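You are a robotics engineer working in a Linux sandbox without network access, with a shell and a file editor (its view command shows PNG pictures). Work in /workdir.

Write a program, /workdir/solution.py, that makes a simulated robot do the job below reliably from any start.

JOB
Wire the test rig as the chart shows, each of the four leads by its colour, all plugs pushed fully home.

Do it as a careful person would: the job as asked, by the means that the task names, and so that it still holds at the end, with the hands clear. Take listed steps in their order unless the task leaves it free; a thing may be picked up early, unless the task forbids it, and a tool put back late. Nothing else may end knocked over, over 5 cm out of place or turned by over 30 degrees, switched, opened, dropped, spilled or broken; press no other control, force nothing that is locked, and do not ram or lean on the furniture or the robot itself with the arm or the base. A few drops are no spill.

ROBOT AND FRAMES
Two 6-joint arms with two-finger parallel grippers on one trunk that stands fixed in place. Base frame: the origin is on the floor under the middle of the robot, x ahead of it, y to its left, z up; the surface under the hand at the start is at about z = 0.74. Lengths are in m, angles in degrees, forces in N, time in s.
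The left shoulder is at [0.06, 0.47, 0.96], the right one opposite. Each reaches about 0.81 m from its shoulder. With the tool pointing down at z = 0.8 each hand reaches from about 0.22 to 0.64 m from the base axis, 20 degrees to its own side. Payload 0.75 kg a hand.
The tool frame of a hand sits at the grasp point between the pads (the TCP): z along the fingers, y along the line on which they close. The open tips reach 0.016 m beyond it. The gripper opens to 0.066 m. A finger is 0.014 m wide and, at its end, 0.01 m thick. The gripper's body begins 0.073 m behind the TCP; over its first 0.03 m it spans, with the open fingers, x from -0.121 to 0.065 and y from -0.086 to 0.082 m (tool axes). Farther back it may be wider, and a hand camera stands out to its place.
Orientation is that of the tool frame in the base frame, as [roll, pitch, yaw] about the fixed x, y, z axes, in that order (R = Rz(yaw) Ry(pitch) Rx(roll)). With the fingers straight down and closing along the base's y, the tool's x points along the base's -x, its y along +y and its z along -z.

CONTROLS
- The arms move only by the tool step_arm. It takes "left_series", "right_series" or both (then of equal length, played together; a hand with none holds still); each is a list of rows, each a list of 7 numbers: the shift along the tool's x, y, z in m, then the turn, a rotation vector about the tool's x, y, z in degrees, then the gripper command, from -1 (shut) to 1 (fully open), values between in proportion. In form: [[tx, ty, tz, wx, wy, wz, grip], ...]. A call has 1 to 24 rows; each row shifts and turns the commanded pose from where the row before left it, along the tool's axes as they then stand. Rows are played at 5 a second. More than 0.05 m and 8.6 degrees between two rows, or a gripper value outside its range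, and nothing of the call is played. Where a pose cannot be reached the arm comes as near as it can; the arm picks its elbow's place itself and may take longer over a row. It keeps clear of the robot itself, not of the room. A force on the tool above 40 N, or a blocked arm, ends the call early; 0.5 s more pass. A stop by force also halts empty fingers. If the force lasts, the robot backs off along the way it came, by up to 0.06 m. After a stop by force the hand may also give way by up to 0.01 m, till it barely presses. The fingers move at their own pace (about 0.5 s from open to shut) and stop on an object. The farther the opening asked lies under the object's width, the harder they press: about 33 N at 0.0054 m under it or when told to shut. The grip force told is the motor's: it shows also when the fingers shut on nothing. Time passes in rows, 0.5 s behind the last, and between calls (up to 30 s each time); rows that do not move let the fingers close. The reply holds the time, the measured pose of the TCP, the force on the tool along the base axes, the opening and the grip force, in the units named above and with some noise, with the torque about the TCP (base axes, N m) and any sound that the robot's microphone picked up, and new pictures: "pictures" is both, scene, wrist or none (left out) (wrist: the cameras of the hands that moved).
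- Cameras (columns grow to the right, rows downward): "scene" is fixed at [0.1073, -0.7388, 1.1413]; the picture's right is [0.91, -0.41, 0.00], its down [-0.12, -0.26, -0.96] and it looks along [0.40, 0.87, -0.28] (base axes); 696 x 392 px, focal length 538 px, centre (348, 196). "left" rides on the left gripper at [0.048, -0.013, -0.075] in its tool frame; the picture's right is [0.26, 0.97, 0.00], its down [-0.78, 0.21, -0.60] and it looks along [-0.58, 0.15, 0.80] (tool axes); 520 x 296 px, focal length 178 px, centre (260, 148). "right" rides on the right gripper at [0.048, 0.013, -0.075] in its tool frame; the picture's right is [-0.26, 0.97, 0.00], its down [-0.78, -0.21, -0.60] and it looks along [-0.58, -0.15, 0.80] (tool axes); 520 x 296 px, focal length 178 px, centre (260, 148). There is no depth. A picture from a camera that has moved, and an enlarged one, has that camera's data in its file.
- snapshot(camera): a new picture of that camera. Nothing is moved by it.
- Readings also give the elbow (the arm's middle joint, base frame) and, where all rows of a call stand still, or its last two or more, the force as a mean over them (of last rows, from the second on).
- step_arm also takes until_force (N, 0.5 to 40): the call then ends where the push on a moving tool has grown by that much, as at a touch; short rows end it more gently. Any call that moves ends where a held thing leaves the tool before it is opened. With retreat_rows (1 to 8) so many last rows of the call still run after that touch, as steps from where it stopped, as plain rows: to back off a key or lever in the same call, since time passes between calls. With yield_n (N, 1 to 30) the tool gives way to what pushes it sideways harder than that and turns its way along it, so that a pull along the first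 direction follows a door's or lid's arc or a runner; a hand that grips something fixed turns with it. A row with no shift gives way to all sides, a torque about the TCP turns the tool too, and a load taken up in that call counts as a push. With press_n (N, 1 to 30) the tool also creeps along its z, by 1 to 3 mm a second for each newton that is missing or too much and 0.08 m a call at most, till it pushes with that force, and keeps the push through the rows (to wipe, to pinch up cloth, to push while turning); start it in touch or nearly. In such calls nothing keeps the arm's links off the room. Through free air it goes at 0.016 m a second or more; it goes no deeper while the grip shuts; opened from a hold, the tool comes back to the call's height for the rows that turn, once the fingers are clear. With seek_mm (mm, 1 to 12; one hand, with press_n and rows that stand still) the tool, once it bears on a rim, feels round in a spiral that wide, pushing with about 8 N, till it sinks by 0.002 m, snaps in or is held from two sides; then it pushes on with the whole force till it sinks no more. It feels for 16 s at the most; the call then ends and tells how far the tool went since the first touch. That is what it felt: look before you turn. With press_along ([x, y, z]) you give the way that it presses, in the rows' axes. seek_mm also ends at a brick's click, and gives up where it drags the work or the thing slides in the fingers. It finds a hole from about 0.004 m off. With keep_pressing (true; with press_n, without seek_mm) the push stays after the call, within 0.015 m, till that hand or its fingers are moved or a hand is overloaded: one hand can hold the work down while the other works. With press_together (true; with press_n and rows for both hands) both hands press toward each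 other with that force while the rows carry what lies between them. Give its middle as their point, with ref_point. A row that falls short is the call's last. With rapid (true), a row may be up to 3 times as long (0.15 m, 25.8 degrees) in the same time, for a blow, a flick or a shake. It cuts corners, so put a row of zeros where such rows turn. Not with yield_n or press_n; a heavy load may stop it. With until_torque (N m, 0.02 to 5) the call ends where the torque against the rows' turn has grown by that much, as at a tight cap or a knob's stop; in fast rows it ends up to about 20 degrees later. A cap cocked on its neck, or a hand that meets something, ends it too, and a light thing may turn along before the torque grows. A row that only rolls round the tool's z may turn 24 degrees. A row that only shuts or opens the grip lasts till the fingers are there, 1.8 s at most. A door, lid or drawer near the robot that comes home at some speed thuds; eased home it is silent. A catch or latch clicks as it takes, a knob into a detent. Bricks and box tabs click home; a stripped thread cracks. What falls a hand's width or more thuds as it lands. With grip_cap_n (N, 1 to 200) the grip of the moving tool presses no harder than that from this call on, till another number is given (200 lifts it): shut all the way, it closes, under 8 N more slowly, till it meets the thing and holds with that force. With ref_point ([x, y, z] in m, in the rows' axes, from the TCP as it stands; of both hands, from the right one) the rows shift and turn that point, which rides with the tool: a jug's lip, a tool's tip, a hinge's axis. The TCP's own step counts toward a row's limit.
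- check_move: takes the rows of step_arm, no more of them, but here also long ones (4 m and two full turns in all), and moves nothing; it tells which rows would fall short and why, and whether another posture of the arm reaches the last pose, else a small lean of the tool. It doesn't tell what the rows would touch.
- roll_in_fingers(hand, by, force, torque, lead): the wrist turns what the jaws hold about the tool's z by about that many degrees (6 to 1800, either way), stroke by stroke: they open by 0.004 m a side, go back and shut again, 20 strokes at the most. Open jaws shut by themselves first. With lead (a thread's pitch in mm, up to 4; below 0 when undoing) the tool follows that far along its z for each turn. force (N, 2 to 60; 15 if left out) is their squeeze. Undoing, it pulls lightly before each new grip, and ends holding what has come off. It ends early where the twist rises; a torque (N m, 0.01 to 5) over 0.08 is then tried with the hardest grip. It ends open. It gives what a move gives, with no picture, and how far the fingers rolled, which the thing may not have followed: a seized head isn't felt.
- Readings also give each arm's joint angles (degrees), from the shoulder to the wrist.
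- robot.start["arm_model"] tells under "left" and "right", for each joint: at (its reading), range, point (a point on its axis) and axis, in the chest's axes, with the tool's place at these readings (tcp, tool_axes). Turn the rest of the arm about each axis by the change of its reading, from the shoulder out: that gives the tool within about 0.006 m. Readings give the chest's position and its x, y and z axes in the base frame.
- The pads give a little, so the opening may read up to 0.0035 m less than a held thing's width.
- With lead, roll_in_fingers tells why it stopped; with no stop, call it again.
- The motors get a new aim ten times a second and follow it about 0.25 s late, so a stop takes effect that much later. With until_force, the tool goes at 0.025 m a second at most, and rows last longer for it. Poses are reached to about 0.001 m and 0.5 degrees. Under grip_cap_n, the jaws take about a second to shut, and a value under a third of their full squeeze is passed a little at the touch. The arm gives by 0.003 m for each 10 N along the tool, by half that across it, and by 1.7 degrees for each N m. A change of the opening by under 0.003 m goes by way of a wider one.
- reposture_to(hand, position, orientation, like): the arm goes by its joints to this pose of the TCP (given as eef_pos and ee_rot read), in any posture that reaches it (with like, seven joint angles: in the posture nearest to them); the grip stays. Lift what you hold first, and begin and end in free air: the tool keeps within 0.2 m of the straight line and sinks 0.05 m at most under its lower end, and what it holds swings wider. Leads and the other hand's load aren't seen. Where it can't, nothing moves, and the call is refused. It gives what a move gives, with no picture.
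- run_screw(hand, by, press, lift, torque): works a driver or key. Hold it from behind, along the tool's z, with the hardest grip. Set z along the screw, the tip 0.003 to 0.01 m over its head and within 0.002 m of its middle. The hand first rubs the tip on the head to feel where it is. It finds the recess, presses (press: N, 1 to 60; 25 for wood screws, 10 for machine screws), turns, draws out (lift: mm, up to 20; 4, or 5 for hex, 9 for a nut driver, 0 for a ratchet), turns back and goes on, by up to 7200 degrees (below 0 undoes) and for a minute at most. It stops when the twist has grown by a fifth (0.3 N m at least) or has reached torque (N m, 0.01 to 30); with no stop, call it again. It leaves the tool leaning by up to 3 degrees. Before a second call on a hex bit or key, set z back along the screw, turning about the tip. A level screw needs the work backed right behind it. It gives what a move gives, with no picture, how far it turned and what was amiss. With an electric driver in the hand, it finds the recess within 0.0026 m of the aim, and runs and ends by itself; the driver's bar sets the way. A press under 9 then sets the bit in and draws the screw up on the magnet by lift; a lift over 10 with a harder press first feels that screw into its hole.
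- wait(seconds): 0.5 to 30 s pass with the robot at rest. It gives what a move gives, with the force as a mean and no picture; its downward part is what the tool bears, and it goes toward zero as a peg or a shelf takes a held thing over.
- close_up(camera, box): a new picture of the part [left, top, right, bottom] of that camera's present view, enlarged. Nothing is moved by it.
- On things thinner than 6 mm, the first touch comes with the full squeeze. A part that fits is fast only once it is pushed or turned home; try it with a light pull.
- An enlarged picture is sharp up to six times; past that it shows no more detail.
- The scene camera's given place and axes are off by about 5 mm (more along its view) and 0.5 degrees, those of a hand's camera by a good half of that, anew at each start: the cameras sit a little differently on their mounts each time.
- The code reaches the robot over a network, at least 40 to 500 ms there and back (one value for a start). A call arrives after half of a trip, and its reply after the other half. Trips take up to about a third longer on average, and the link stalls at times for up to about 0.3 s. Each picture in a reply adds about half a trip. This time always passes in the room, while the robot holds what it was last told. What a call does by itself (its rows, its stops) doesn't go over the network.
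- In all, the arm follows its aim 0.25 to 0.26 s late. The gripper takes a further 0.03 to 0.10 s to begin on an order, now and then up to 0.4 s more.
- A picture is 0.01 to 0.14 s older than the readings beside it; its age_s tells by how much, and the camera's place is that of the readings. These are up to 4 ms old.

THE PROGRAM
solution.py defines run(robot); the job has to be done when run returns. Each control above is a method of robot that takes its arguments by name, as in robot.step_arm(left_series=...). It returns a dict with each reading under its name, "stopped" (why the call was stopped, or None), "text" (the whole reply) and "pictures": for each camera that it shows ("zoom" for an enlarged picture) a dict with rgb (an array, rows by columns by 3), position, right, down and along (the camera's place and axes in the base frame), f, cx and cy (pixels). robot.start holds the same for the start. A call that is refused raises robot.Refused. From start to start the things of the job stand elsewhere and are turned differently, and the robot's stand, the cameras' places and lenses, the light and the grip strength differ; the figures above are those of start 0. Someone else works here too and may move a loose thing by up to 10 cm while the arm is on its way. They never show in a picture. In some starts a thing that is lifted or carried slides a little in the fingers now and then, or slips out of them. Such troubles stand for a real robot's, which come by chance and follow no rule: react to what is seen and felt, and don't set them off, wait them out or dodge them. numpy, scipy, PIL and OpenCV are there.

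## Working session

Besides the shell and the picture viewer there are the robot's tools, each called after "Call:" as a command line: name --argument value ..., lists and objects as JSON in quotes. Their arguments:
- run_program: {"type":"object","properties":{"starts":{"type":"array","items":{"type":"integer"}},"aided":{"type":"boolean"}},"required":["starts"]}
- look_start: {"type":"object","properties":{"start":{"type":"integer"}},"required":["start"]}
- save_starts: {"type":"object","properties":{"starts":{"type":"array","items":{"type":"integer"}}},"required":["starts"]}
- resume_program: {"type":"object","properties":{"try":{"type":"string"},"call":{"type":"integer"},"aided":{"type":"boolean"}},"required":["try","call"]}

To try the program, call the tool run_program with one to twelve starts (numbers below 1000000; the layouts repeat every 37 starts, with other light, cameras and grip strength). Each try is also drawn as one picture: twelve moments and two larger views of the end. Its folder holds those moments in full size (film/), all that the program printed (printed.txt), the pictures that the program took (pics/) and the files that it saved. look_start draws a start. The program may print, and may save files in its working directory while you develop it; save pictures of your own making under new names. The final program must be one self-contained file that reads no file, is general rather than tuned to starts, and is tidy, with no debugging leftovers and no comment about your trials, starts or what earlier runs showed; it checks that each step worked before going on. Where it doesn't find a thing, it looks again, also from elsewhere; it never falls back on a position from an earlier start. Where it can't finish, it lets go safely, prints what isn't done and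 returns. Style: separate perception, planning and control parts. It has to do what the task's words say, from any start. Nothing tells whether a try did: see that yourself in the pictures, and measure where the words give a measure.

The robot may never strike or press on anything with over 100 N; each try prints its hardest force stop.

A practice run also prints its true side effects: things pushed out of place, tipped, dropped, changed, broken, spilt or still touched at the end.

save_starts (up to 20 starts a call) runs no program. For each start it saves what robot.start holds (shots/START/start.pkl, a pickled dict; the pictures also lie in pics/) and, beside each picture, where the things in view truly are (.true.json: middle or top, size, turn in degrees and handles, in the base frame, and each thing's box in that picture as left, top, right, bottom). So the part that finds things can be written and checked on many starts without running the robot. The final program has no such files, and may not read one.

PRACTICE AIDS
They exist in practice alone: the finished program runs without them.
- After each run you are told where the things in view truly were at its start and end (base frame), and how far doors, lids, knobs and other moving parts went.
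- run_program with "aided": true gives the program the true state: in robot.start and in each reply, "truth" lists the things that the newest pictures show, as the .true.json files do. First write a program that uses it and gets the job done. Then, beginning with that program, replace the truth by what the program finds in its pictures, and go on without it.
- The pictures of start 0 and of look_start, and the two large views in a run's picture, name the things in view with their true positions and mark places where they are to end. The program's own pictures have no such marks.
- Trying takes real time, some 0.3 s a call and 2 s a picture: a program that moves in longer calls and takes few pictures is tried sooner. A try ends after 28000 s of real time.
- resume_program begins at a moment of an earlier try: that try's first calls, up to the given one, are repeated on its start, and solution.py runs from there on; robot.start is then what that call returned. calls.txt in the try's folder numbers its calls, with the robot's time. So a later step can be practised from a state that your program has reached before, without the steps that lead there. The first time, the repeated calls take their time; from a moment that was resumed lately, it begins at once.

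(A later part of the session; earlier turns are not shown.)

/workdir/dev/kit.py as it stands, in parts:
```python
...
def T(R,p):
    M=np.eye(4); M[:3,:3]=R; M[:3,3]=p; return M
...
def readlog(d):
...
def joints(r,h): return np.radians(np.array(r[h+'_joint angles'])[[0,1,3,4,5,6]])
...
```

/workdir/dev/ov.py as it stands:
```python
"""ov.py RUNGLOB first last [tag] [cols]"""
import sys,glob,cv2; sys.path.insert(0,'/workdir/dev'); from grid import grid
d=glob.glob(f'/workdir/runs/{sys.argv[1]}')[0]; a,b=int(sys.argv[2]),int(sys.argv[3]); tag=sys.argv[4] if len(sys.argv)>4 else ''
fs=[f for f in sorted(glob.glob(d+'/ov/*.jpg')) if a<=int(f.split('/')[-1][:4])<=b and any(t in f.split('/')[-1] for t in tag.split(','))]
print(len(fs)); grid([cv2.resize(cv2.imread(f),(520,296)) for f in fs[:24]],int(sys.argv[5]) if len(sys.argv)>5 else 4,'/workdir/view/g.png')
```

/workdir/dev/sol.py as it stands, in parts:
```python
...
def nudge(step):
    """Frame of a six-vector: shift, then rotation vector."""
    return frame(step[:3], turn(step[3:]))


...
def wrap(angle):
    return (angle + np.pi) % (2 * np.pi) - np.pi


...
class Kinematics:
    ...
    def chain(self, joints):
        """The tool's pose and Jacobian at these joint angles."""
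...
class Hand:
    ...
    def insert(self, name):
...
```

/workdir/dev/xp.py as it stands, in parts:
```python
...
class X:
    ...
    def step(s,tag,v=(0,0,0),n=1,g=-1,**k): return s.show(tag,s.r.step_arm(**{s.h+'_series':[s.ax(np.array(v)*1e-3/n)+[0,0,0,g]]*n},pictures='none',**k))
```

View /workdir/view/g.png

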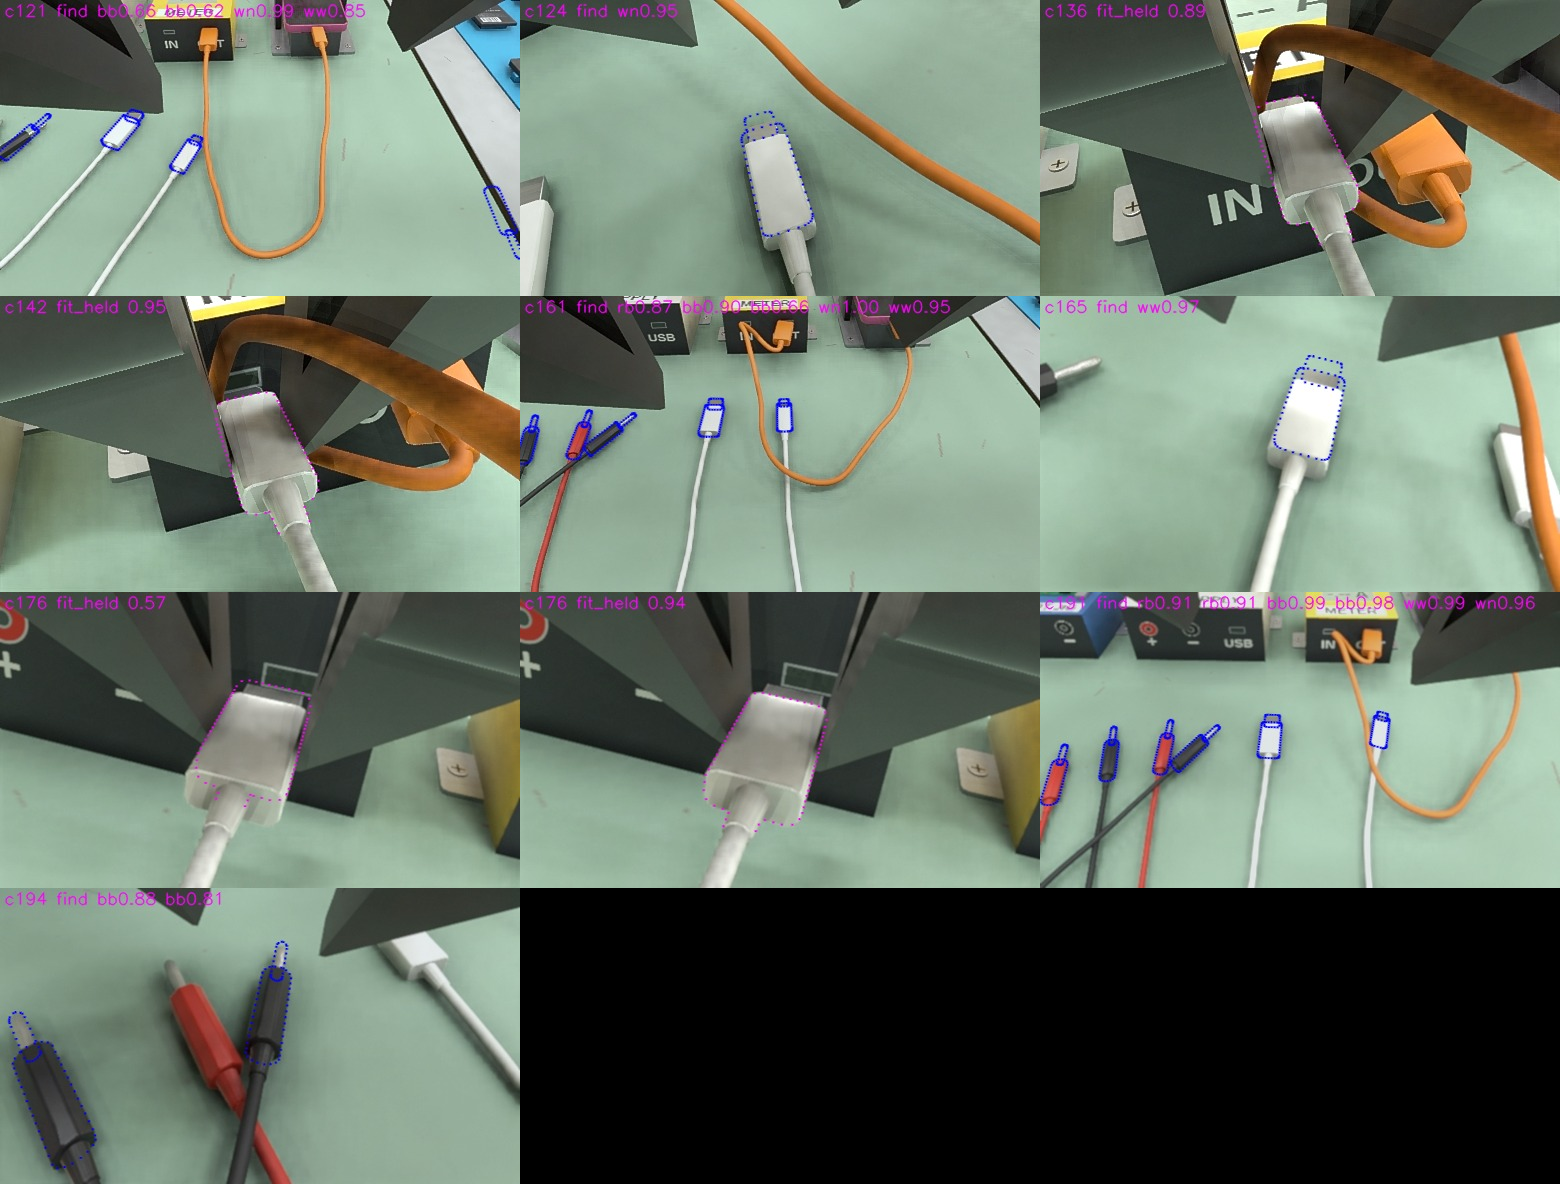

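```bash
cd /workdir; python dev/ov.py '018_start0' 160 450 find 4; grep -E "choose_move|push_home ->|= lower" runs/018_start0/trace.txt | cut -c1-150 | head -60
```

```text
26
c11 = choose_move -> [on(-73.3,-190.5,3.3 y-0 p0.1 r-0) s0.99 room20/20, PHONE PORT]
c21 = lower -> 0.0002
c44 = push_home -> True
c49 = choose_move -> [ow(-56.9,-129.8,3.9 y29 p0.2 r1) s1.00 room20/20, METER OUT]
c58 = lower -> 0.0012
c78 = push_home -> True
c83 = choose_move -> [wn(-113.9,-62.1,3.3 y-12 p0.0 r-0) s1.00 room14/20, METER IN]
c93 = lower -> 0.0008
c110 = push_home -> True
c116 = choose_move -> [ww(-94.4,14.0,4.0 y39 p0.0 r0) s0.97 room20/11, DC SUPPLY USB]
c126 = lower -> 0.0042
c149 = push_home -> True
c154 = choose_move -> [bb(-61.7,21.3,4.6 y39 p0.1 r0) s1.00 room20/20, DC SUPPLY -]
c167 = lower -> 0.0010
c178 = lower -> 0.0101
c183 = choose_move -> [bb(-84.1,72.3,4.6 y18 p0.1 r0) s1.00 room20/20, BOOT JIG -]
c195 = lower -> 0.0014
c217 = push_home -> False
c237 = push_home -> True
c242 = choose_move -> [rb(-11.4,194.2,4.6 y29 p0.0 r0) s1.00 room20/20, DC SUPPLY +]
c248 = choose_move -> [bb(-66.9,-9.0,4.6 y-34 p0.2 r-0) s1.00 room20/20, DC SUPPLY -]
c259 = lower -> 0.0021
c280 = push_home -> True
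c285 = choose_move -> [rb(-11.9,194.0,4.6 y29 p0.1 r0) s1.00 room20/20, DC SUPPLY +]
c294 = choose_move -> [rb(-41.3,249.4,4.6 y28 p0.0 r-0) s1.00 room20/20, BOOT JIG +]
c308 = lower -> 0.0012
c314 = choose_move -> [rb(-41.0,247.5,4.6 y26 p0.0 r-0) s1.00 room20/20, BOOT JIG +]
c327 = lower -> 0.0007
c333 = choose_move -> [rb(-9.9,192.3,4.6 y27 p-0.1 r0) s0.88 room20/20, DC SUPPLY +]
c339 = choose_move -> [rb(-40.4,248.1,4.6 y27 p-0.0 r-0) s1.00 room20/20, BOOT JIG +]
c350 = lower -> 0.0008
c356 = choose_move -> [rb(-12.3,191.3,4.6 y27 p0.0 r0) s0.93 room20/20, DC SUPPLY +]
c362 = choose_move -> [rb(-40.7,247.7,4.6 y27 p0.0 r-0) s1.00 room20/20, BOOT JIG +]
c373 = lower -> 0.0008
c394 = push_home -> True
c399 = choose_move -> [rb(-12.5,191.4,4.6 y28 p0.0 r0) s0.93 room20/17, DC SUPPLY +]
c417 = lower -> 0.0088
c421 = choose_move -> [rb(-9.7,189.2,4.6 y28 p0.1 r0) s0.90 room20/15, DC SUPPLY +]
c430 = choose_move -> [rb(-9.5,189.5,4.6 y29 p0.0 r0) s0.90 room20/15, DC SUPPLY +]
c459 = lower -> -0.0016
c463 = push_home -> True
c465 = choose_move -> None
c468 = choose_move -> None
c471 = choose_move -> None
c474 = choose_move -> None
c477 = choose_move -> None
c481 = choose_move -> [bb(96.0,-327.5,4.7 y179 p0.0 r0) s0.60 room20/20, BOOT JIG -]
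c484 = choose_move -> [bb(100.3,-221.5,4.7 y-179 p0.0 r-0) s0.61 room20/20, DC SUPPLY -]
c487 = choose_move -> None
c491 = choose_move -> None
c494 = choose_move -> None
c497 = choose_move -> None
c500 = choose_move -> None
c504 = choose_move -> [bb(94.3,-327.9,4.7 y179 p0.0 r0) s0.61 room20/20, BOOT JIG -]
c507 = choose_move -> None
c511 = choose_move -> None
c514 = choose_move -> None
c517 = choose_move -> None
c520 = choose_move -> None
c524 = choose_move -> None
```

View /workdir/view/g.png

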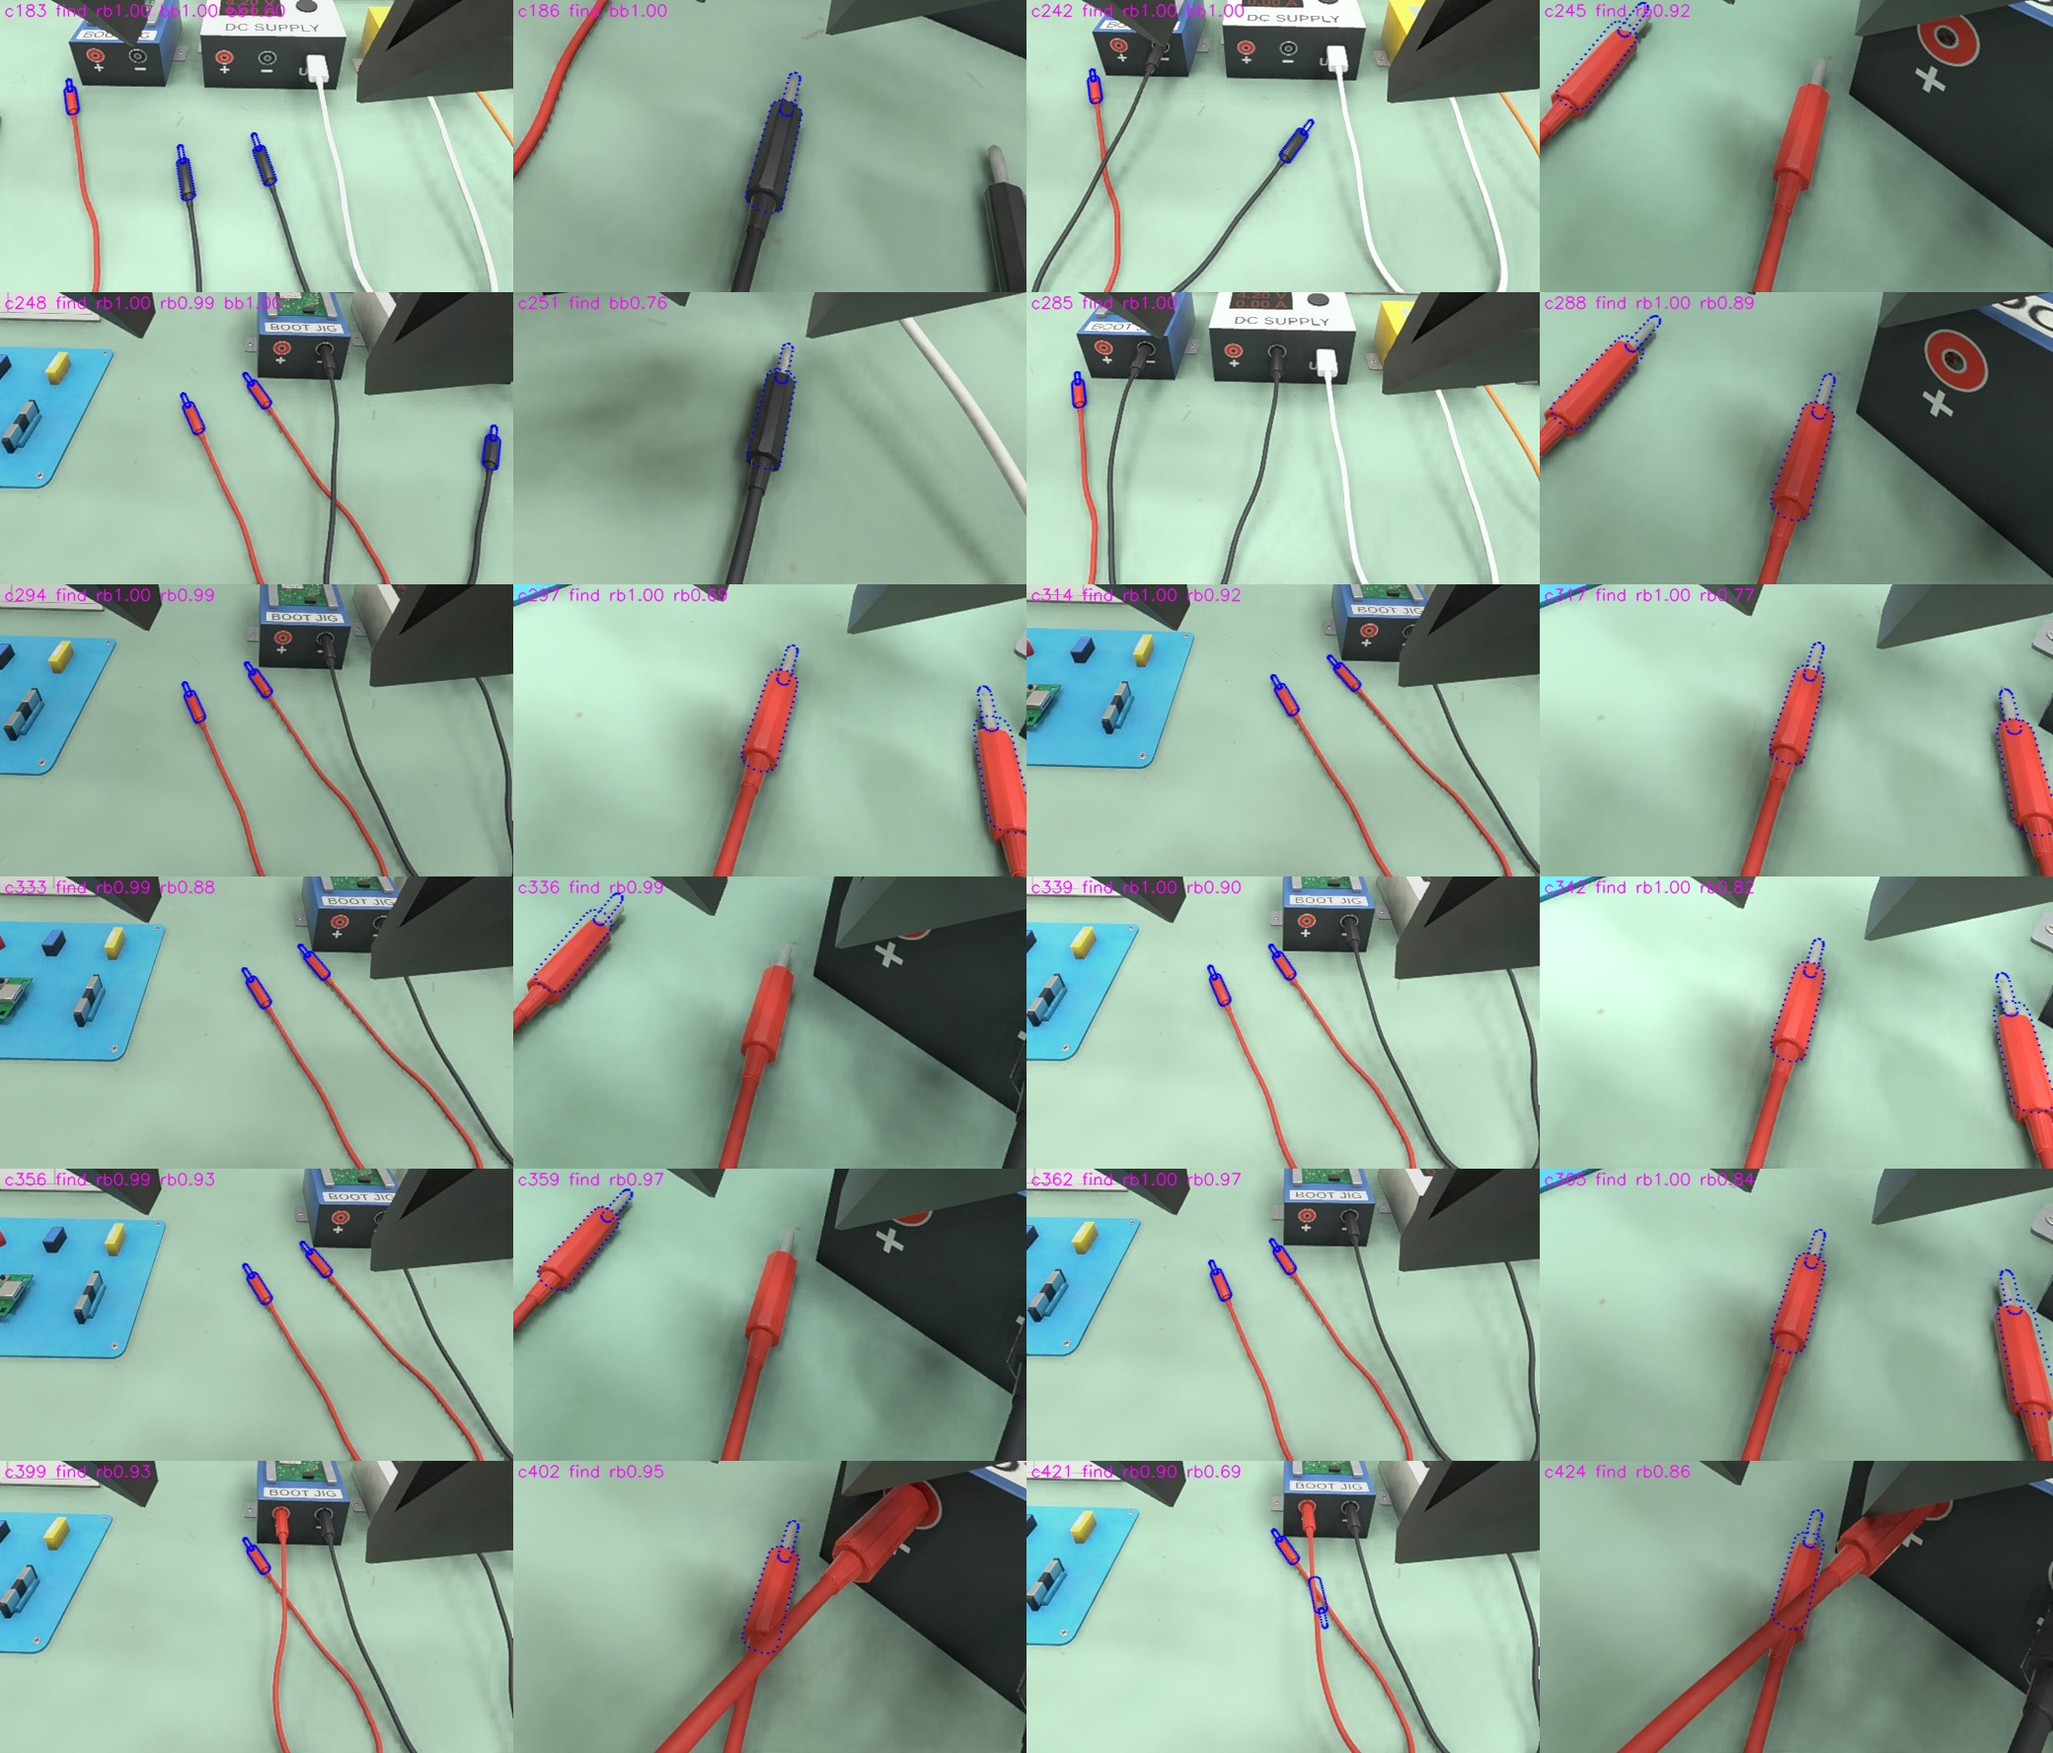

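```bash
cd /workdir; awk '{c=substr($1,2)+0} (c>=286&&c<=290)||(c>=297&&c<=310)||(c>=325&&c<=328)||(c>=402&&c<=418)||(c>=423&&c<=436)||(c>=161&&c<=178)' runs/018_start0/trace.txt | grep -v -E "loose_plugs|> look_closer|> hover|plan_conn" | cut -c1-135
```

```text
c161    l 1 tcp(-73.0,12.1,28.6 y38 p-25.0 r-0) lead [-14.4 -13.7  -8.4] F [-4.   6.7  1. ] o22.1 q-26/61  
c162    l 1 tcp(-74.1,12.1,25.9 y38 p-25.0 r0) lead [-13.8 -13.5  -9.7] F [-2.6  4.3  1.9] o22.1 q-26/61  
c163    l 1 tcp(-74.3,10.3,22.6 y38 p-24.9 r-0) lead [-12.2 -11.3 -10. ] F [-1.3  2.7  2.1] o22.1 q-26/60  
c164    l 1 tcp(-72.5,11.8,18.8 y38 p-25.3 r-0) lead [-11.3  -9.6 -10.2] F [-1.3  1.4  1.9] o22.1 q-27/60  
c165    l 1 tcp(-72.4,12.2,18.6 y38 p-25.1 r-0) lead [-13.5  -9.9 -11.9] F [-1.9  5.6  5.4] o21.8 q-27/60  
c166    l 1 tcp(-72.7,11.9,18.8 y38 p-25.0 r-0) lead [-14.2  -9.4 -13.3] F [-1.7  2.   5.8] o21.8 q-27/60  
c167    l 1 tcp(-72.3,12.4,18.7 y38 p-24.9 r0) lead [-15.3  -9.6 -14.6] F [-2.   3.   7.8] o21.9 q-27/60  
c167 = lower -> 0.0010
c168    l 1 tcp(-73.3,13.3,19.0 y38 p-24.9 r0) lead [-14.3 -10.5 -14.9] F [-5.   6.  11.5] o8.3 q-26/60  
c168 > insert left DC SUPPLY -
c168 > carry_to left (-47.9,1.5,64.4 y179 p24.9 r178)
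c169    l 14 tip(-6.1,14.5,53.9 y1 p-0.8 r1) lead [ -9.9 -11.9  -7.4] F [-3.6  5.2  1.1] o8.2 q-30/45  
c170    l 1 tip(-5.9,14.4,53.1 y1 p-0.9 r1) lead [-10.  -11.8  -6.6] F [-3.9  3.9  1.2] o8.2 q-30/45  
c170    loc 0.88 330 [-0.3  0.1 -0.5  0.   0.  -0.1]
c171    fit_held 0.78 123
c171    fit_held 0.86 137
c171 = held_pose -> (-6.0,-0.1,17.3 y179 p-11.9 r179)
c171 !! insert the plug has slid too far in the fingers
c171 > lay_down left (-70.0,4.0,4.7 y0 p-0.0 r0)
c171 > carry_to left (-86.0,4.0,37.6 y180 p25.0 r180)
c172    l 9 tip(-46.8,16.5,32.7 y1 p-14.0 r-1) lead [-14.9  -8.7 -12.7] F [ 0.3 -1.5  1.4] o8.2 q-34/39  
c172 > lower left (-86.0,4.0,17.6 y180 p25.0 r180)
c173    l 1 tip(-55.8,8.5,27.2 y1 p-13.2 r-1) lead [-14.  -14.7  -8.2] F [-2.4  3.9  2. ] o8.2 q-33/39  
c174    l 1 tip(-58.5,4.8,23.3 y1 p-13.1 r-2) lead [-13.8 -14.3  -8.4] F [-2.2  4.7  1.7] o8.2 q-33/39  
c175    l 1 tip(-58.5,2.3,21.2 y0 p-13.2 r-2) lead [-13.1 -12.4  -9.9] F [-1.6  2.9  2.2] o8.2 q-33/38  
c176    l 1 tip(-57.1,2.0,19.2 y1 p-13.4 r-2) lead [-12.4  -9.2 -11.8] F [-1.5  2.2  2.4] o8.2 q-34/38  
c177    l 1 tip(-57.6,3.6,17.8 y1 p-13.3 r-2) lead [-16.4  -2.5 -15.4] F [ 4.3 -7.7  5.5] o8.2 q-34/38  
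c178    l 1 tip(-58.0,2.6,18.1 y-0 p-13.3 r-2) lead [-16.8  -2.9 -19.6] F [ 1.  -2.2  8.2] o8.2 q-34/38  
c178 = lower -> 0.0101
c178 > let_go left
c286    l 10 tcp(-22.7,192.0,69.6 y31 p-26.1 r-1) lead [-12.   -5.8 -13.3] F [-2.3  0.2  6.9] o29.5 q-37/39  
c287    l 1 tcp(-22.5,192.1,69.7 y31 p-26.1 r-1) lead [-12.2  -5.9 -13.4] F [-3.9 -0.6  8. ] o29.4 q-37/39  
c287    loc 0.84 138 [-0.8 -0.3 -2.   0.4 -0.1 -0.1]
c288 = look_closer -> rb(-12.5,192.4,4.7 y28 p0.2 r-2) s1.00 room20/20
c288 > pick left rb(-12.5,192.4,4.7 y28 p0.2 r-2) s1.00 room20/20 0.4363
c289    l 3 tcp(-22.2,189.4,58.8 y30 p-26.3 r-1) lead [0. 0. 0.] F [ 1.3 -0.5 -1. ] o19.2 q-39/37 {'stopped': 'stopped in row 3 (left h
c289 !! pick the left arm was stopped: stopped in row 3 (left hand): the force on the tool passed its limit at 40 N (the readings are f
c289 > let_go left
c290    l 1 tcp(-24.3,194.0,58.9 y31 p-25.9 r-0) lead [ 2.1 -4.5  0. ] F [-10.1   5.9   8.7] o32.6 q-38/38  
c297 = look_closer -> rb(-42.9,249.1,4.7 y28 p0.1 r-1) s1.00 room20/20
c297 > pick left rb(-42.9,249.1,4.7 y28 p0.1 r-1) s1.00 room20/20 0.4363
c298    l 3 tcp(-55.1,242.4,42.0 y29 p-25.0 r-1) lead [-0.3 -1.3 -6.3] F [-3.3  2.1  2. ] o22.0 q-47/29  
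c298 > lower left (-57.0,241.5,17.7 y-152 p25.0 r180)
c299    l 1 tcp(-56.4,241.3,38.1 y29 p-24.9 r-0) lead [-1.3 -2.6 -6.4] F [-3.3  3.2  2.3] o22.0 q-47/29  
c300    l 1 tcp(-55.2,241.1,35.1 y28 p-25.1 r-0) lead [-3.  -2.3 -7.3] F [-2.2  2.   2.3] o22.0 q-48/29  
c301    l 1 tcp(-55.7,240.0,32.6 y28 p-25.0 r-0) lead [-4.  -0.9 -8.8] F [-1.1  2.2  1.5] o22.0 q-48/28  
c302    l 1 tcp(-57.4,241.4,27.6 y28 p-24.7 r0) lead [-3.3 -1.  -7.6] F [-3.5  1.4  1.9] o22.0 q-48/28  
c303    l 1 tcp(-57.9,241.8,22.9 y28 p-24.7 r1) lead [-1.6  0.3 -6.8] F [-2.4  0.7  2.1] o22.0 q-49/28  
c304    l 1 tcp(-57.7,241.7,19.7 y28 p-24.7 r1) lead [-1.   0.2 -7.5] F [-3.   2.2  4. ] o21.9 q-50/27  
c305    l 1 tcp(-57.4,241.3,19.2 y28 p-24.7 r0) lead [-0.8  0.4 -9.1] F [-8.9  2.7 12.9] o20.9 q-50/27  
c306    l 1 tcp(-56.7,240.7,18.9 y29 p-24.7 r0) lead [ -1.1   1.2 -10.5] F [-11.8   2.4  15.1] o22.4 q-50/27  
c307    l 1 tcp(-56.2,240.9,18.9 y29 p-24.7 r-0) lead [ -1.8   1.5 -12. ] F [-14.4   3.5  22. ] o23.0 q-51/27  
c308    l 1 tcp(-56.2,240.9,18.9 y29 p-24.7 r0) lead [ -2.4   1.9 -13.5] F [-17.4   3.6  24.1] o23.0 q-51/27  
c308 = lower -> 0.0012
c309    l 1 tcp(-56.6,241.6,19.0 y28 p-25.0 r1) lead [0. 0. 0.] F [-2.9  2.1  8.6] o18.7 q-51/28 {'stopped': 'stopped in row 1 (left ha
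c309 !! pick the left arm was stopped: stopped in row 1 (left hand): the force on the tool passed its limit at 40 N (the readings are f
c309 > let_go left
c310    l 1 tcp(-57.1,244.0,19.3 y28 p-25.0 r1) lead [ 0.5 -2.4 -0.2] F [-5.5  5.   9.2] o32.6 q-50/28  
c325    l 1 tcp(-54.5,241.1,19.1 y28 p-24.6 r0) lead [-0.4 -1.5 -5.1] F [-6.9  4.5 10.3] o22.6 q-50/27  
c326    l 1 tcp(-54.5,241.1,18.8 y28 p-24.8 r-0) lead [-0.8 -1.2 -6.4] F [-9.2  6.  16.5] o23.0 q-51/27  
c327    l 1 tcp(-54.7,241.1,18.4 y28 p-24.9 r0) lead [-1.1 -1.  -7.3] F [-12.1   5.3  19.8] o23.3 q-51/27  
c327 = lower -> 0.0007
c328    l 1 tcp(-54.2,241.8,19.1 y28 p-25.2 r0) lead [0. 0. 0.] F [-3.4  2.   8. ] o15.9 q-51/27 {'stopped': 'stopped in row 1 (left ha
c328 !! pick the left arm was stopped: stopped in row 1 (left hand): the force on the tool passed its limit at 40 N (the readings are f
c328 > let_go left
c402 = look_closer -> rb(-12.4,192.3,4.7 y28 p0.1 r-1) s0.95 room20/2
c402 > pick left rb(-12.4,192.3,4.7 y28 p0.1 r-1) s0.95 room20/2 0.4363
c403    l 3 tcp(-23.7,191.8,42.4 y29 p-25.4 r-0) lead [-2.  -5.6 -7.5] F [-3.5  3.1  1.3] o17.4 q-39/36  
c403 > lower left (-27.3,186.3,17.7 y-152 p25.0 r180)
c404    l 1 tcp(-25.1,188.6,39.8 y29 p-25.0 r-0) lead [-5.5 -8.9 -9.2] F [-1.8  2.7  2.8] o17.4 q-38/35  
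c405    l 1 tcp(-25.5,187.8,37.5 y29 p-24.9 r-0) lead [ -6.2  -9.6 -10.6] F [-3.2  6.   5.4] o17.1 q-38/35  
c406    l 1 tcp(-25.2,186.6,35.6 y28 p-25.4 r-0) lead [ -8.   -9.7 -12.5] F [-1.8  7.   8.2] o17.0 q-40/35  
c407    l 1 tcp(-25.3,186.4,33.5 y29 p-25.3 r-0) lead [ -9.7  -9.6 -14.4] F [-2.7  6.9  9.3] o16.9 q-40/35  
c408    l 1 tcp(-25.7,186.4,31.3 y28 p-25.2 r-0) lead [-11.   -9.6 -16.2] F [ 0.1  8.5 12.1] o16.9 q-40/35  
c409    l 1 tcp(-25.0,186.8,30.9 y29 p-25.2 r-0) lead [-13.1  -9.9 -19.8] F [-5.5 10.8 19. ] o16.2 q-40/35  
c410    l 1 tcp(-25.8,186.8,29.7 y29 p-25.0 r-0) lead [-19.4  -6.2 -22.5] F [ 4.2  7.2 20.3] o16.5 q-40/34  
c411    l 1 tcp(-25.7,187.5,29.1 y29 p-25.1 r-0) lead [-20.2  -7.  -25.5] F [ 3.3  7.6 21.3] o16.4 q-40/34  
c412    l 1 tcp(-25.2,187.3,29.2 y28 p-25.2 r-0) lead [-22.   -7.6 -26.9] F [ 5.   7.5 22. ] o16.5 q-40/34  
c413    l 1 tcp(-25.8,187.9,29.2 y28 p-25.3 r-0) lead [-24.2  -7.5 -27.8] F [ 5.4  8.4 21.5] o17.0 q-41/34  
c414    l 1 tcp(-26.1,188.0,28.9 y28 p-25.4 r0) lead [-25.2  -8.7 -28.4] F [ 5.2 10.5 21.1] o17.4 q-41/34  
c415    l 1 tcp(-26.7,187.3,28.8 y28 p-25.4 r-0) lead [-25.3 -10.8 -29.4] F [ 7.9 10.5 22.4] o16.9 q-40/34  
c416    l 1 tcp(-26.8,186.2,27.9 y29 p-25.2 r-1) lead [-25.4 -10.  -32.1] F [ 4.  12.7 26.2] o16.2 q-40/34  
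c417    l 1 tcp(-26.7,185.7,26.5 y29 p-25.1 r-1) lead [-26.2  -9.2 -34.7] F [ 2.7 13.9 30. ] o16.3 q-41/34  
c417 = lower -> 0.0088
c417 !! pick the fingers came down on something
c417 > let_go left
c418    l 1 tcp(-28.5,187.0,27.4 y28 p-25.3 r0) lead [0. 0. 0.] F [-7.7  2.8 12.1] o23.1 q-41/34 {'stopped': 'stopped in row 1 (left ha
c418 !! let_go the left arm was stopped: stopped in row 1 (left hand): the force on the tool passed its limit at 47 N (the readings are
c418 > look_down left -0.0800 0.1858 0.2000
c423    l 1 tcp(-30.6,181.9,63.0 y29 p-24.9 r-0) lead [-1.7 -0.5 -5.3] F [-0.1 -1.4  3.4] o29.2 q-35/39  
c423    loc 0.77 112 [-0.  -0.5 -1.1  0.1 -0.1 -0. ]
c424 = look_closer -> rb(-7.2,192.9,4.5 y30 p0.0 r1) s0.86 room20/2
c424 > pick left rb(-7.2,192.9,4.5 y30 p0.0 r1) s0.86 room20/2 0.4363
c425    l 3 tcp(-29.8,179.8,58.6 y30 p-24.8 r-1) lead [0. 0. 0.] F [-1.2 -0.5  5.7] o15.5 q-35/39 {'stopped': 'stopped in row 3 (left h
c425 !! pick the left arm was stopped: stopped in row 3 (left hand): the force on the tool passed its limit at 44 N (the readings are f
c425 > let_go left
c426    l 1 tcp(-30.6,181.1,59.2 y30 p-24.8 r-0) lead [ 0.8 -1.3 -0.6] F [-2.9  1.4  6.9] o29.4 q-35/39  
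c427    l 5 tcp(-39.8,183.4,101.1 y30 p-24.9 r-0) lead [-0.2 -2.5  5.3] F [ 4.5 -4.2 -2.6] o30.5 q-32/44  
c427 > look_down left -0.0800 0.1835 0.2000
c428    l 9 tcp(-180.2,184.5,202.0 y-15 p-20.0 r5) lead [-2.3  0.7  2.1] F [ 3.3 -3.7 -0.7] o66.0 q-19/51  
c429    l 1 tcp(-181.1,184.4,202.5 y-15 p-20.0 r5) lead [-1.4  0.7  1.7] F [ 2.6 -4.1  0.4] o66.0 q-19/51  
c429    loc 0.65 139 [-0.4  0.2  0.6  0.1  0.   0.1]
c429 = look_down -> True
c430 = choose_move -> [rb(-9.5,189.5,4.6 y29 p0.0 r0) s0.90 room20/15, DC SUPPLY +]
c431    l 10 tcp(-30.7,177.5,64.8 y29 p-25.2 r-1) lead [-1.3  3.9 -7.1] F [ 0.9 -0.8  1.8] o29.1 q-36/39  
c432    l 1 tcp(-31.1,178.1,63.1 y29 p-25.2 r-0) lead [-0.9  3.2 -5.4] F [ 0.3 -0.7  2.5] o29.1 q-36/39  
c432    loc 0.76 105 [ 0.1 -0.1 -0.8  0.1 -0.1 -0.1]
c433 = look_closer -> rb(-11.0,190.0,4.7 y30 p0.0 r-1) s0.88 room20/2
c433 > pick left rb(-11.0,190.0,4.7 y30 p0.0 r-1) s0.88 room20/2 0.4363
c434    l 3 tcp(-29.8,177.0,54.1 y31 p-25.3 r-1) lead [  5.7   6.5 -19.3] F [-26.1   6.9  28.9] o15.8 q-37/38  
c434 > lower left (-25.7,183.5,17.7 y-150 p25.0 r180)
c435    l 1 tcp(-30.2,175.2,56.4 y30 p-25.3 r-1) lead [0. 0. 0.] F [-10.9   4.   14. ] o18.3 q-36/38 {'stopped': 'stopped in row 1 (lef
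c435 !! lower the left arm was stopped: stopped in row 1 (left hand): the force on the tool passed its limit at 40 N (the readings are 
c435 !! pick the left arm was stopped: stopped in row 1 (left hand): the force on the tool passed its limit at 40 N (the readings are f
c435 > let_go left
c436    l 1 tcp(-29.0,174.1,58.1 y30 p-25.7 r-2) lead [-1.2  1.1 -1.6] F [-1.5 -1.5  1.9] o33.5 q-37/38  
```

```bash
cd /workdir; cat dev/xp.py dev/mk.py; ls runs | tail; ls runs/018_start2; sed -n 1,3p runs/018_start2/calls.txt; sed -n 42,47p runs/018_start2/calls.txt | cut -c1-200
```

```text
import sys; sys.path.insert(0,'/workdir/dev')
import numpy as np, kit
np.set_printoptions(precision=1,suppress=True,linewidth=200)
class X:
    def __init__(s,robot,h='right'):
        s.r=robot; s.h=h; s.P0=s.P=kit.pose(robot.start,h); s.t0=robot.start['t']; s.show('start',robot.start)
    def show(s,tag,r):
        P=s.P=kit.pose(r,s.h); s.last=r
        ex=[l for l in r['text'].split('\n') if not l.startswith(('left','right_','right j','chest','t:'))]
        print(tag,f"t{r['t']-s.t0:.1f}",(P[:3,3]-s.P0[:3,3])*1e3,np.degrees(kit.logR(P[:3,:3]@s.P0[:3,:3].T)),'F',np.array(r[s.h+'_contact_force']),ex or ''); return P
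    def ax(s,v): return (s.P[:3,:3].T@np.array(v,float)).tolist()
    def step(s,tag,v=(0,0,0),n=1,g=-1,**k): return s.show(tag,s.r.step_arm(**{s.h+'_series':[s.ax(np.array(v)*1e-3/n)+[0,0,0,g]]*n},pictures='none',**k))
"""build solution.py: the program itself, plus (unless 'final') a tracing wrapper"""
import sys; sys.path.insert(0,'/workdir/dev'); import build; build.build()
s=open('/workdir/dev/sol.py').read()
if 'final' not in sys.argv:
    s+='''

import sys as _sys; _sys.path.insert(0,'/workdir/dev')
import tracer as _t
class _S:
    def __getattr__(s,n): return _G[n] if n in _G else object.__getattribute__(s,n)
    def __setattr__(s,n,v): _G[n]=v
_G=run.__globals__; _run=run
def run(robot):
    robot=_t.kit.Log(robot); _t.install(_S(),robot); _run(robot)
'''
open('/workdir/solution.py','w').write(s)
013_start30
013_start36
013_start8
013_start9
014_start0
015_start0
016_start0
017_start0
018_start0
018_start2
calls.txt
film
film.png
log.pkl
ov
pics
printed.txt
solution.py
trace.txt
1 3.7 s step_arm
2 5.3 s step_arm
3 6.1 s step_arm
42 49.4 s step_arm
43 51.8 s step_arm
44 54.2 s step_arm
45 55.4 s step_arm
46 56.4 s step_arm
47 58.0 s step_arm
```

```bash
cd /workdir; cat > solution.py <<'E'
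import sys; sys.path.insert(0,'/workdir/dev')
from xp import *
def run(robot):
    x=X(robot)
    for k in range(3): x.step('yield',n=4,yield_n=1)
    x.step('still',n=2)
    x.step('open',g=-0.2); x.step('still',n=3,g=-0.2)
E
```

```text
(no output)
```

Call:
resume_program --try "018_start2" --call 44

```text
start 2: the program ran to its end; ended at 61 s after 6 calls; force stops 0; side effects: none; picture: runs/019_start2/film.png
truly, at the start (base frame, m): red test lead middle [0.287, 0.12, 0.743]; red banana plug middle [0.383, 0.176, 0.745], turned -77.0 degrees; red banana plug middle [0.405, 0.112, 0.745], turned -83.0 degrees; black test lead middle [0.303, 0.143, 0.746]; black banana plug middle [0.398, 0.151, 0.745], turned 106.0 degrees; black banana plug middle [0.405, 0.091, 0.746], turned 59.0 degrees; white test lead middle [0.306, 0.024, 0.742]; white wide plug middle [0.414, 0.009, 0.744], turned -111.0 degrees; white narrow plug middle [0.389, -0.049, 0.743], turned -114.0 degrees; orange test lead middle [0.278, -0.2, 0.742]; orange wide plug middle [0.344, -0.11, 0.744], turned -53.0 degrees; orange narrow plug middle [0.382, -0.162, 0.743], turned -53.0 degrees; small mid-frame middle [0.421, -0.386, 0.754], turned -90.0 degrees; black contact bar middle [0.435, 0.49, 0.751], turned -90.0 degrees; yellow torch module middle [0.5, 0.49, 0.751], turned -90.0 degrees; yellow-banded battery middle [0.567, -0.386, 0.753], turned -90.0 degrees
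truly, at the end (base frame, m): red test lead middle [0.287, 0.12, 0.743]; red banana plug middle [0.383, 0.176, 0.745], turned -77.0 degrees; red banana plug middle [0.405, 0.112, 0.745], turned -83.0 degrees; black test lead middle [0.303, 0.143, 0.746]; black banana plug middle [0.398, 0.151, 0.745], turned 106.0 degrees; black banana plug middle [0.405, 0.091, 0.746], turned 59.0 degrees; white test lead middle [0.306, 0.024, 0.742]; white wide plug middle [0.414, 0.009, 0.744], turned -111.0 degrees; white narrow plug middle [0.389, -0.049, 0.743], turned -114.0 degrees; orange test lead middle [0.36, -0.206, 0.753]; orange wide plug middle [0.346, -0.107, 0.744], turned -39.0 degrees; orange narrow plug middle [0.492, -0.165, 0.78], turned -90.0 degrees; small mid-frame middle [0.421, -0.386, 0.754], turned -90.0 degrees; yellow-banded battery middle [0.567, -0.386, 0.753], turned -90.0 degrees; black contact bar middle [0.435, 0.49, 0.751], turned -90.0 degrees; wiring chart middle [0.754, -0.006, 0.873], turned -90.0 degrees
start t0.0 [0. 0. 0.] [0. 0. 0.] F [-24.1  -7.    2.4] 
yield t1.3 [0. 0. 0.] [0.  0.1 0. ] F [-24.7  -7.5   2. ] 
yield t2.8 [0.1 0.  0. ] [-0.   0.  -0.1] F [-25.2  -7.6   2.3] 
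yield t4.1 [0.1 0.1 0. ] [-0.   0.  -0.1] F [-25.5  -7.4   3.6] 
still t5.2 [0.2 0.1 0. ] [-0.1  0.  -0.1] F [-25.8  -6.    4.1] 
open t6.1 [4.1 3.5 1.5] [ 0.4 -0.3 -0.2] F [-16.3  -0.2  -0.2] 
still t7.3 [4.2 3.6 1.5] [ 0.4 -0.2 -0.2] F [-17.5  -1.9   1.7]
```

```bash
cd /workdir; cat > dev/stiff.py <<'E'
import sys; sys.path.insert(0,'/workdir/dev')
import kit, numpy as np, sol as S
np.set_printoptions(precision=2,suppress=True,linewidth=200)
def data(run,h):
    L=kit.readlog('/workdir/runs/'+run); st=L[0][2]; K=S.Kinematics(st,h); aim=K.chain(kit.joints(st,h))[0]; out=[]; ok=True
    for n,k,r in L[1:]:
        if n!='step_arm' or h+'_series' not in k: continue
        for row in k[h+'_series']: aim=aim@S.nudge(np.r_[row[:3],np.radians(row[3:6])])
        q=kit.joints(r,h); M,J=K.chain(q)
        if 'press_n' in k: ok=False
        if r['stopped']: aim=M; ok=True; continue
        qa=K.joints(aim)
        if ok and qa is not None and len(k[h+'_series'])==1: out.append(np.r_[S.wrap(qa-q),J.T@np.r_[r[h+'_contact_force'],r[h+'_torque']],np.linalg.norm((M[:3,3]-K.points[1])[:2])])
    return np.array(out)
for run in sys.argv[1:]:
  for h in('left','right'):
    D=data(run,h); print(run,h,len(D))
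    if len(D)<20: continue
    for j in range(6):
        A=np.c_[D[:,j],np.ones(len(D))]; c=np.linalg.lstsq(A,-D[:,6+j],rcond=None)[0]; res=-D[:,6+j]-A@c
        print('  j',j,f'K {c[0]:.1f} off(deg) {-c[1]/c[0]*57.3:.2f} res(deg) {res.std()/c[0]*57.3:.3f} spread {D[:,j].std()*57.3:.2f} corr with reach {np.corrcoef(res,D[:,12])[0,1]:.2f}')
E
python dev/stiff.py 014_start0 018_start0 018_start2
```

```text
014_start0 left 171
  j 0 K 91.2 off(deg) -0.09 res(deg) 0.248 spread 0.27 corr with reach 0.19
  j 1 K 89.0 off(deg) 0.26 res(deg) 0.784 spread 0.42 corr with reach -0.39
  j 2 K 197.3 off(deg) 0.26 res(deg) 0.293 spread 0.44 corr with reach -0.02
  j 3 K 13.4 off(deg) 0.92 res(deg) 1.287 spread 0.44 corr with reach -0.51
  j 4 K 81.5 off(deg) 0.49 res(deg) 0.577 spread 0.36 corr with reach -0.53
  j 5 K 1.9 off(deg) 0.54 res(deg) 1.344 spread 0.47 corr with reach -0.16
014_start0 right 1072
  j 0 K 25.3 off(deg) 0.44 res(deg) 2.806 spread 1.13 corr with reach -0.16
  j 1 K 44.7 off(deg) 0.48 res(deg) 1.971 spread 0.97 corr with reach -0.09
  j 2 K 94.0 off(deg) 0.41 res(deg) 1.077 spread 0.77 corr with reach -0.04
  j 3 K 8.2 off(deg) 1.79 res(deg) 3.697 spread 0.94 corr with reach -0.21
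  j 4 K -0.1 off(deg) -570.55 res(deg) -674.598 spread 1.34 corr with reach -0.20
  j 5 K 0.6 off(deg) 0.64 res(deg) 3.439 spread 0.71 corr with reach -0.06
018_start0 left 106
  j 0 K 13.0 off(deg) -0.03 res(deg) 1.840 spread 0.41 corr with reach 0.11
  j 1 K 50.8 off(deg) -0.01 res(deg) 1.163 spread 0.58 corr with reach -0.19
  j 2 K 26.0 off(deg) 1.50 res(deg) 2.562 spread 0.77 corr with reach -0.32
  j 3 K 3.3 off(deg) 1.48 res(deg) 3.148 spread 0.86 corr with reach -0.27
  j 4 K 13.3 off(deg) 2.49 res(deg) 3.038 spread 0.74 corr with reach -0.42
  j 5 K -0.4 off(deg) -0.36 res(deg) -4.359 spread 0.82 corr with reach -0.17
018_start0 right 25
  j 0 K 99.6 off(deg) -0.05 res(deg) 0.251 spread 0.22 corr with reach -0.14
  j 1 K 247.1 off(deg) 0.71 res(deg) 0.106 spread 0.07 corr with reach 0.38
  j 2 K 116.5 off(deg) 0.47 res(deg) 0.270 spread 0.19 corr with reach 0.01
  j 3 K 8.0 off(deg) 0.35 res(deg) 0.924 spread 0.57 corr with reach -0.02
  j 4 K 20.6 off(deg) 1.51 res(deg) 0.739 spread 0.21 corr with reach 0.23
  j 5 K -0.6 off(deg) -1.13 res(deg) -2.750 spread 0.36 corr with reach 0.04
018_start2 left 65
  j 0 K 85.9 off(deg) 0.19 res(deg) 0.335 spread 0.23 corr with reach -0.26
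  j 1 K 102.9 off(deg) 0.14 res(deg) 0.949 spread 0.52 corr with reach 0.06
  j 2 K 132.8 off(deg) 0.38 res(deg) 0.525 spread 0.44 corr with reach -0.34
  j 3 K 8.5 off(deg) 0.10 res(deg) 1.216 spread 0.44 corr with reach 0.07
  j 4 K 32.9 off(deg) 0.65 res(deg) 1.236 spread 0.35 corr with reach -0.19
  j 5 K -0.3 off(deg) -2.07 res(deg) -5.185 spread 0.51 corr with reach 0.03
018_start2 right 62
  j 0 K 127.8 off(deg) -0.08 res(deg) 0.236 spread 0.31 corr with reach -0.18
  j 1 K 112.4 off(deg) 0.40 res(deg) 0.839 spread 0.37 corr with reach -0.25
  j 2 K 116.0 off(deg) 0.01 res(deg) 0.637 spread 0.46 corr with reach 0.17
  j 3 K 4.5 off(deg) 1.51 res(deg) 2.471 spread 0.49 corr with reach -0.34
  j 4 K 17.5 off(deg) 2.79 res(deg) 2.618 spread 0.50 corr with reach -0.36
  j 5 K -0.5 off(deg) -0.80 res(deg) -3.513 spread 0.42 corr with reach 0.12
```

```bash
cd /workdir; cat > solution.py <<'E'
import sys; sys.path.insert(0,'/workdir/dev')
from xp import *
def run(robot):
    x=X(robot)
    x.step('touch',v=(2,0,0),n=2,until_force=0.5)
    x.step('still',n=2)
    x.step('open',g=-0.2); x.step('still',n=3,g=-0.2)
    x.step('up',v=(-8,0,40),n=5,g=-0.2)
E
```

```text
(no output)
```

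Call:
resume_program --try "018_start2" --call 44

```text
start 2: the program ran to its end; ended at 60 s after 5 calls; force stops 0; side effects: none; picture: runs/020_start2/film.png
truly, at the start (base frame, m): red test lead middle [0.287, 0.12, 0.743]; red banana plug middle [0.383, 0.176, 0.745], turned -77.0 degrees; red banana plug middle [0.405, 0.112, 0.745], turned -83.0 degrees; black test lead middle [0.303, 0.143, 0.746]; black banana plug middle [0.398, 0.151, 0.745], turned 106.0 degrees; black banana plug middle [0.405, 0.091, 0.746], turned 59.0 degrees; white test lead middle [0.306, 0.024, 0.742]; white wide plug middle [0.414, 0.009, 0.744], turned -111.0 degrees; white narrow plug middle [0.389, -0.049, 0.743], turned -114.0 degrees; orange test lead middle [0.278, -0.2, 0.742]; orange wide plug middle [0.344, -0.11, 0.744], turned -53.0 degrees; orange narrow plug middle [0.382, -0.162, 0.743], turned -53.0 degrees; small mid-frame middle [0.421, -0.386, 0.754], turned -90.0 degrees; black contact bar middle [0.435, 0.49, 0.751], turned -90.0 degrees; yellow torch module middle [0.5, 0.49, 0.751], turned -90.0 degrees; yellow-banded battery middle [0.567, -0.386, 0.753], turned -90.0 degrees
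truly, at the end (base frame, m): red test lead middle [0.287, 0.12, 0.743]; red banana plug middle [0.383, 0.176, 0.745], turned -77.0 degrees; red banana plug middle [0.405, 0.112, 0.745], turned -83.0 degrees; black test lead middle [0.303, 0.143, 0.746]; black banana plug middle [0.398, 0.151, 0.745], turned 106.0 degrees; black banana plug middle [0.405, 0.091, 0.746], turned 59.0 degrees; white test lead middle [0.306, 0.024, 0.742]; white wide plug middle [0.414, 0.009, 0.744], turned -111.0 degrees; white narrow plug middle [0.389, -0.049, 0.743], turned -114.0 degrees; orange test lead middle [0.36, -0.206, 0.753]; orange wide plug middle [0.346, -0.107, 0.744], turned -39.0 degrees; orange narrow plug middle [0.492, -0.165, 0.78], turned -90.0 degrees; small mid-frame middle [0.421, -0.386, 0.754], turned -90.0 degrees; yellow-banded battery middle [0.567, -0.386, 0.753], turned -90.0 degrees; black contact bar middle [0.435, 0.49, 0.751], turned -90.0 degrees; green charger board middle [0.435, 0.56, 0.755], turned -90.0 degrees
start t0.0 [0. 0. 0.] [0. 0. 0.] F [-24.1  -7.    2.4] 
touch t1.1 [-0.1 -0.2  0.1] [ 0.   0.2 -0.2] F [-3.  -2.5  6.4] ["stopped in row 2 (right hand): the force on the tool changed by as much as was asked; the commanded pose now lies on the row's line, as far along as the tool got"]
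still t2.1 [-0.2 -0.2  0.1] [ 0.2  0.1 -0.2] F [-2.1 -2.4  3.8] 
open t3.1 [ 0.3 -0.5  0.3] [-0.1  0.1 -0.1] F [-1.4 -1.9  0.2] 
still t4.3 [ 0.3 -0.5  0.3] [-0.1  0.1 -0.1] F [-1.1 -0.8 -0.5] 
up t5.9 [-7.1 -1.  27.6] [-0.8  0.7 -0.2] F [ 5.6  3.7 -2.2]
```

```bash
cd /workdir; grep -E "= gaps" runs/018_start2/trace.txt | cut -c1-150 | head -8;  grep -E "= gaps" runs/018_start0/trace.txt | cut -c1-150 | head -8; python dev/ov.py '018_start2' 400 447 fit_seated 4
```

```text
c426 = gaps -> {'BOOT JIG +': 0.6, 'BOOT JIG -': None}
c429 = gaps -> {'DC SUPPLY +': -0.4, 'DC SUPPLY -': None, 'DC SUPPLY USB': 0.1}
c432 = gaps -> {'METER IN': None, 'METER OUT': 1.8}
c436 = gaps -> {'PHONE PORT': 0.5}
c619 = gaps -> {'BOOT JIG +': 0.4, 'BOOT JIG -': None}
c622 = gaps -> {'DC SUPPLY +': -0.5, 'DC SUPPLY -': None, 'DC SUPPLY USB': -0.0}
c625 = gaps -> {'METER IN': None, 'METER OUT': 1.5}
c629 = gaps -> {'PHONE PORT': 0.4}
c440 = gaps -> {'BOOT JIG +': 2.4, 'BOOT JIG -': None}
c443 = gaps -> {'DC SUPPLY +': None, 'DC SUPPLY -': None, 'DC SUPPLY USB': 0.1}
c446 = gaps -> {'METER IN': -0.5, 'METER OUT': -0.9}
c450 = gaps -> {'PHONE PORT': 0.3}
c603 = gaps -> {'BOOT JIG +': 0.5, 'BOOT JIG -': None}
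c606 = gaps -> {'DC SUPPLY +': None, 'DC SUPPLY -': None, 'DC SUPPLY USB': -0.1}
c609 = gaps -> {'METER IN': -0.3, 'METER OUT': -0.6}
c613 = gaps -> {'PHONE PORT': 0.4}
8
```

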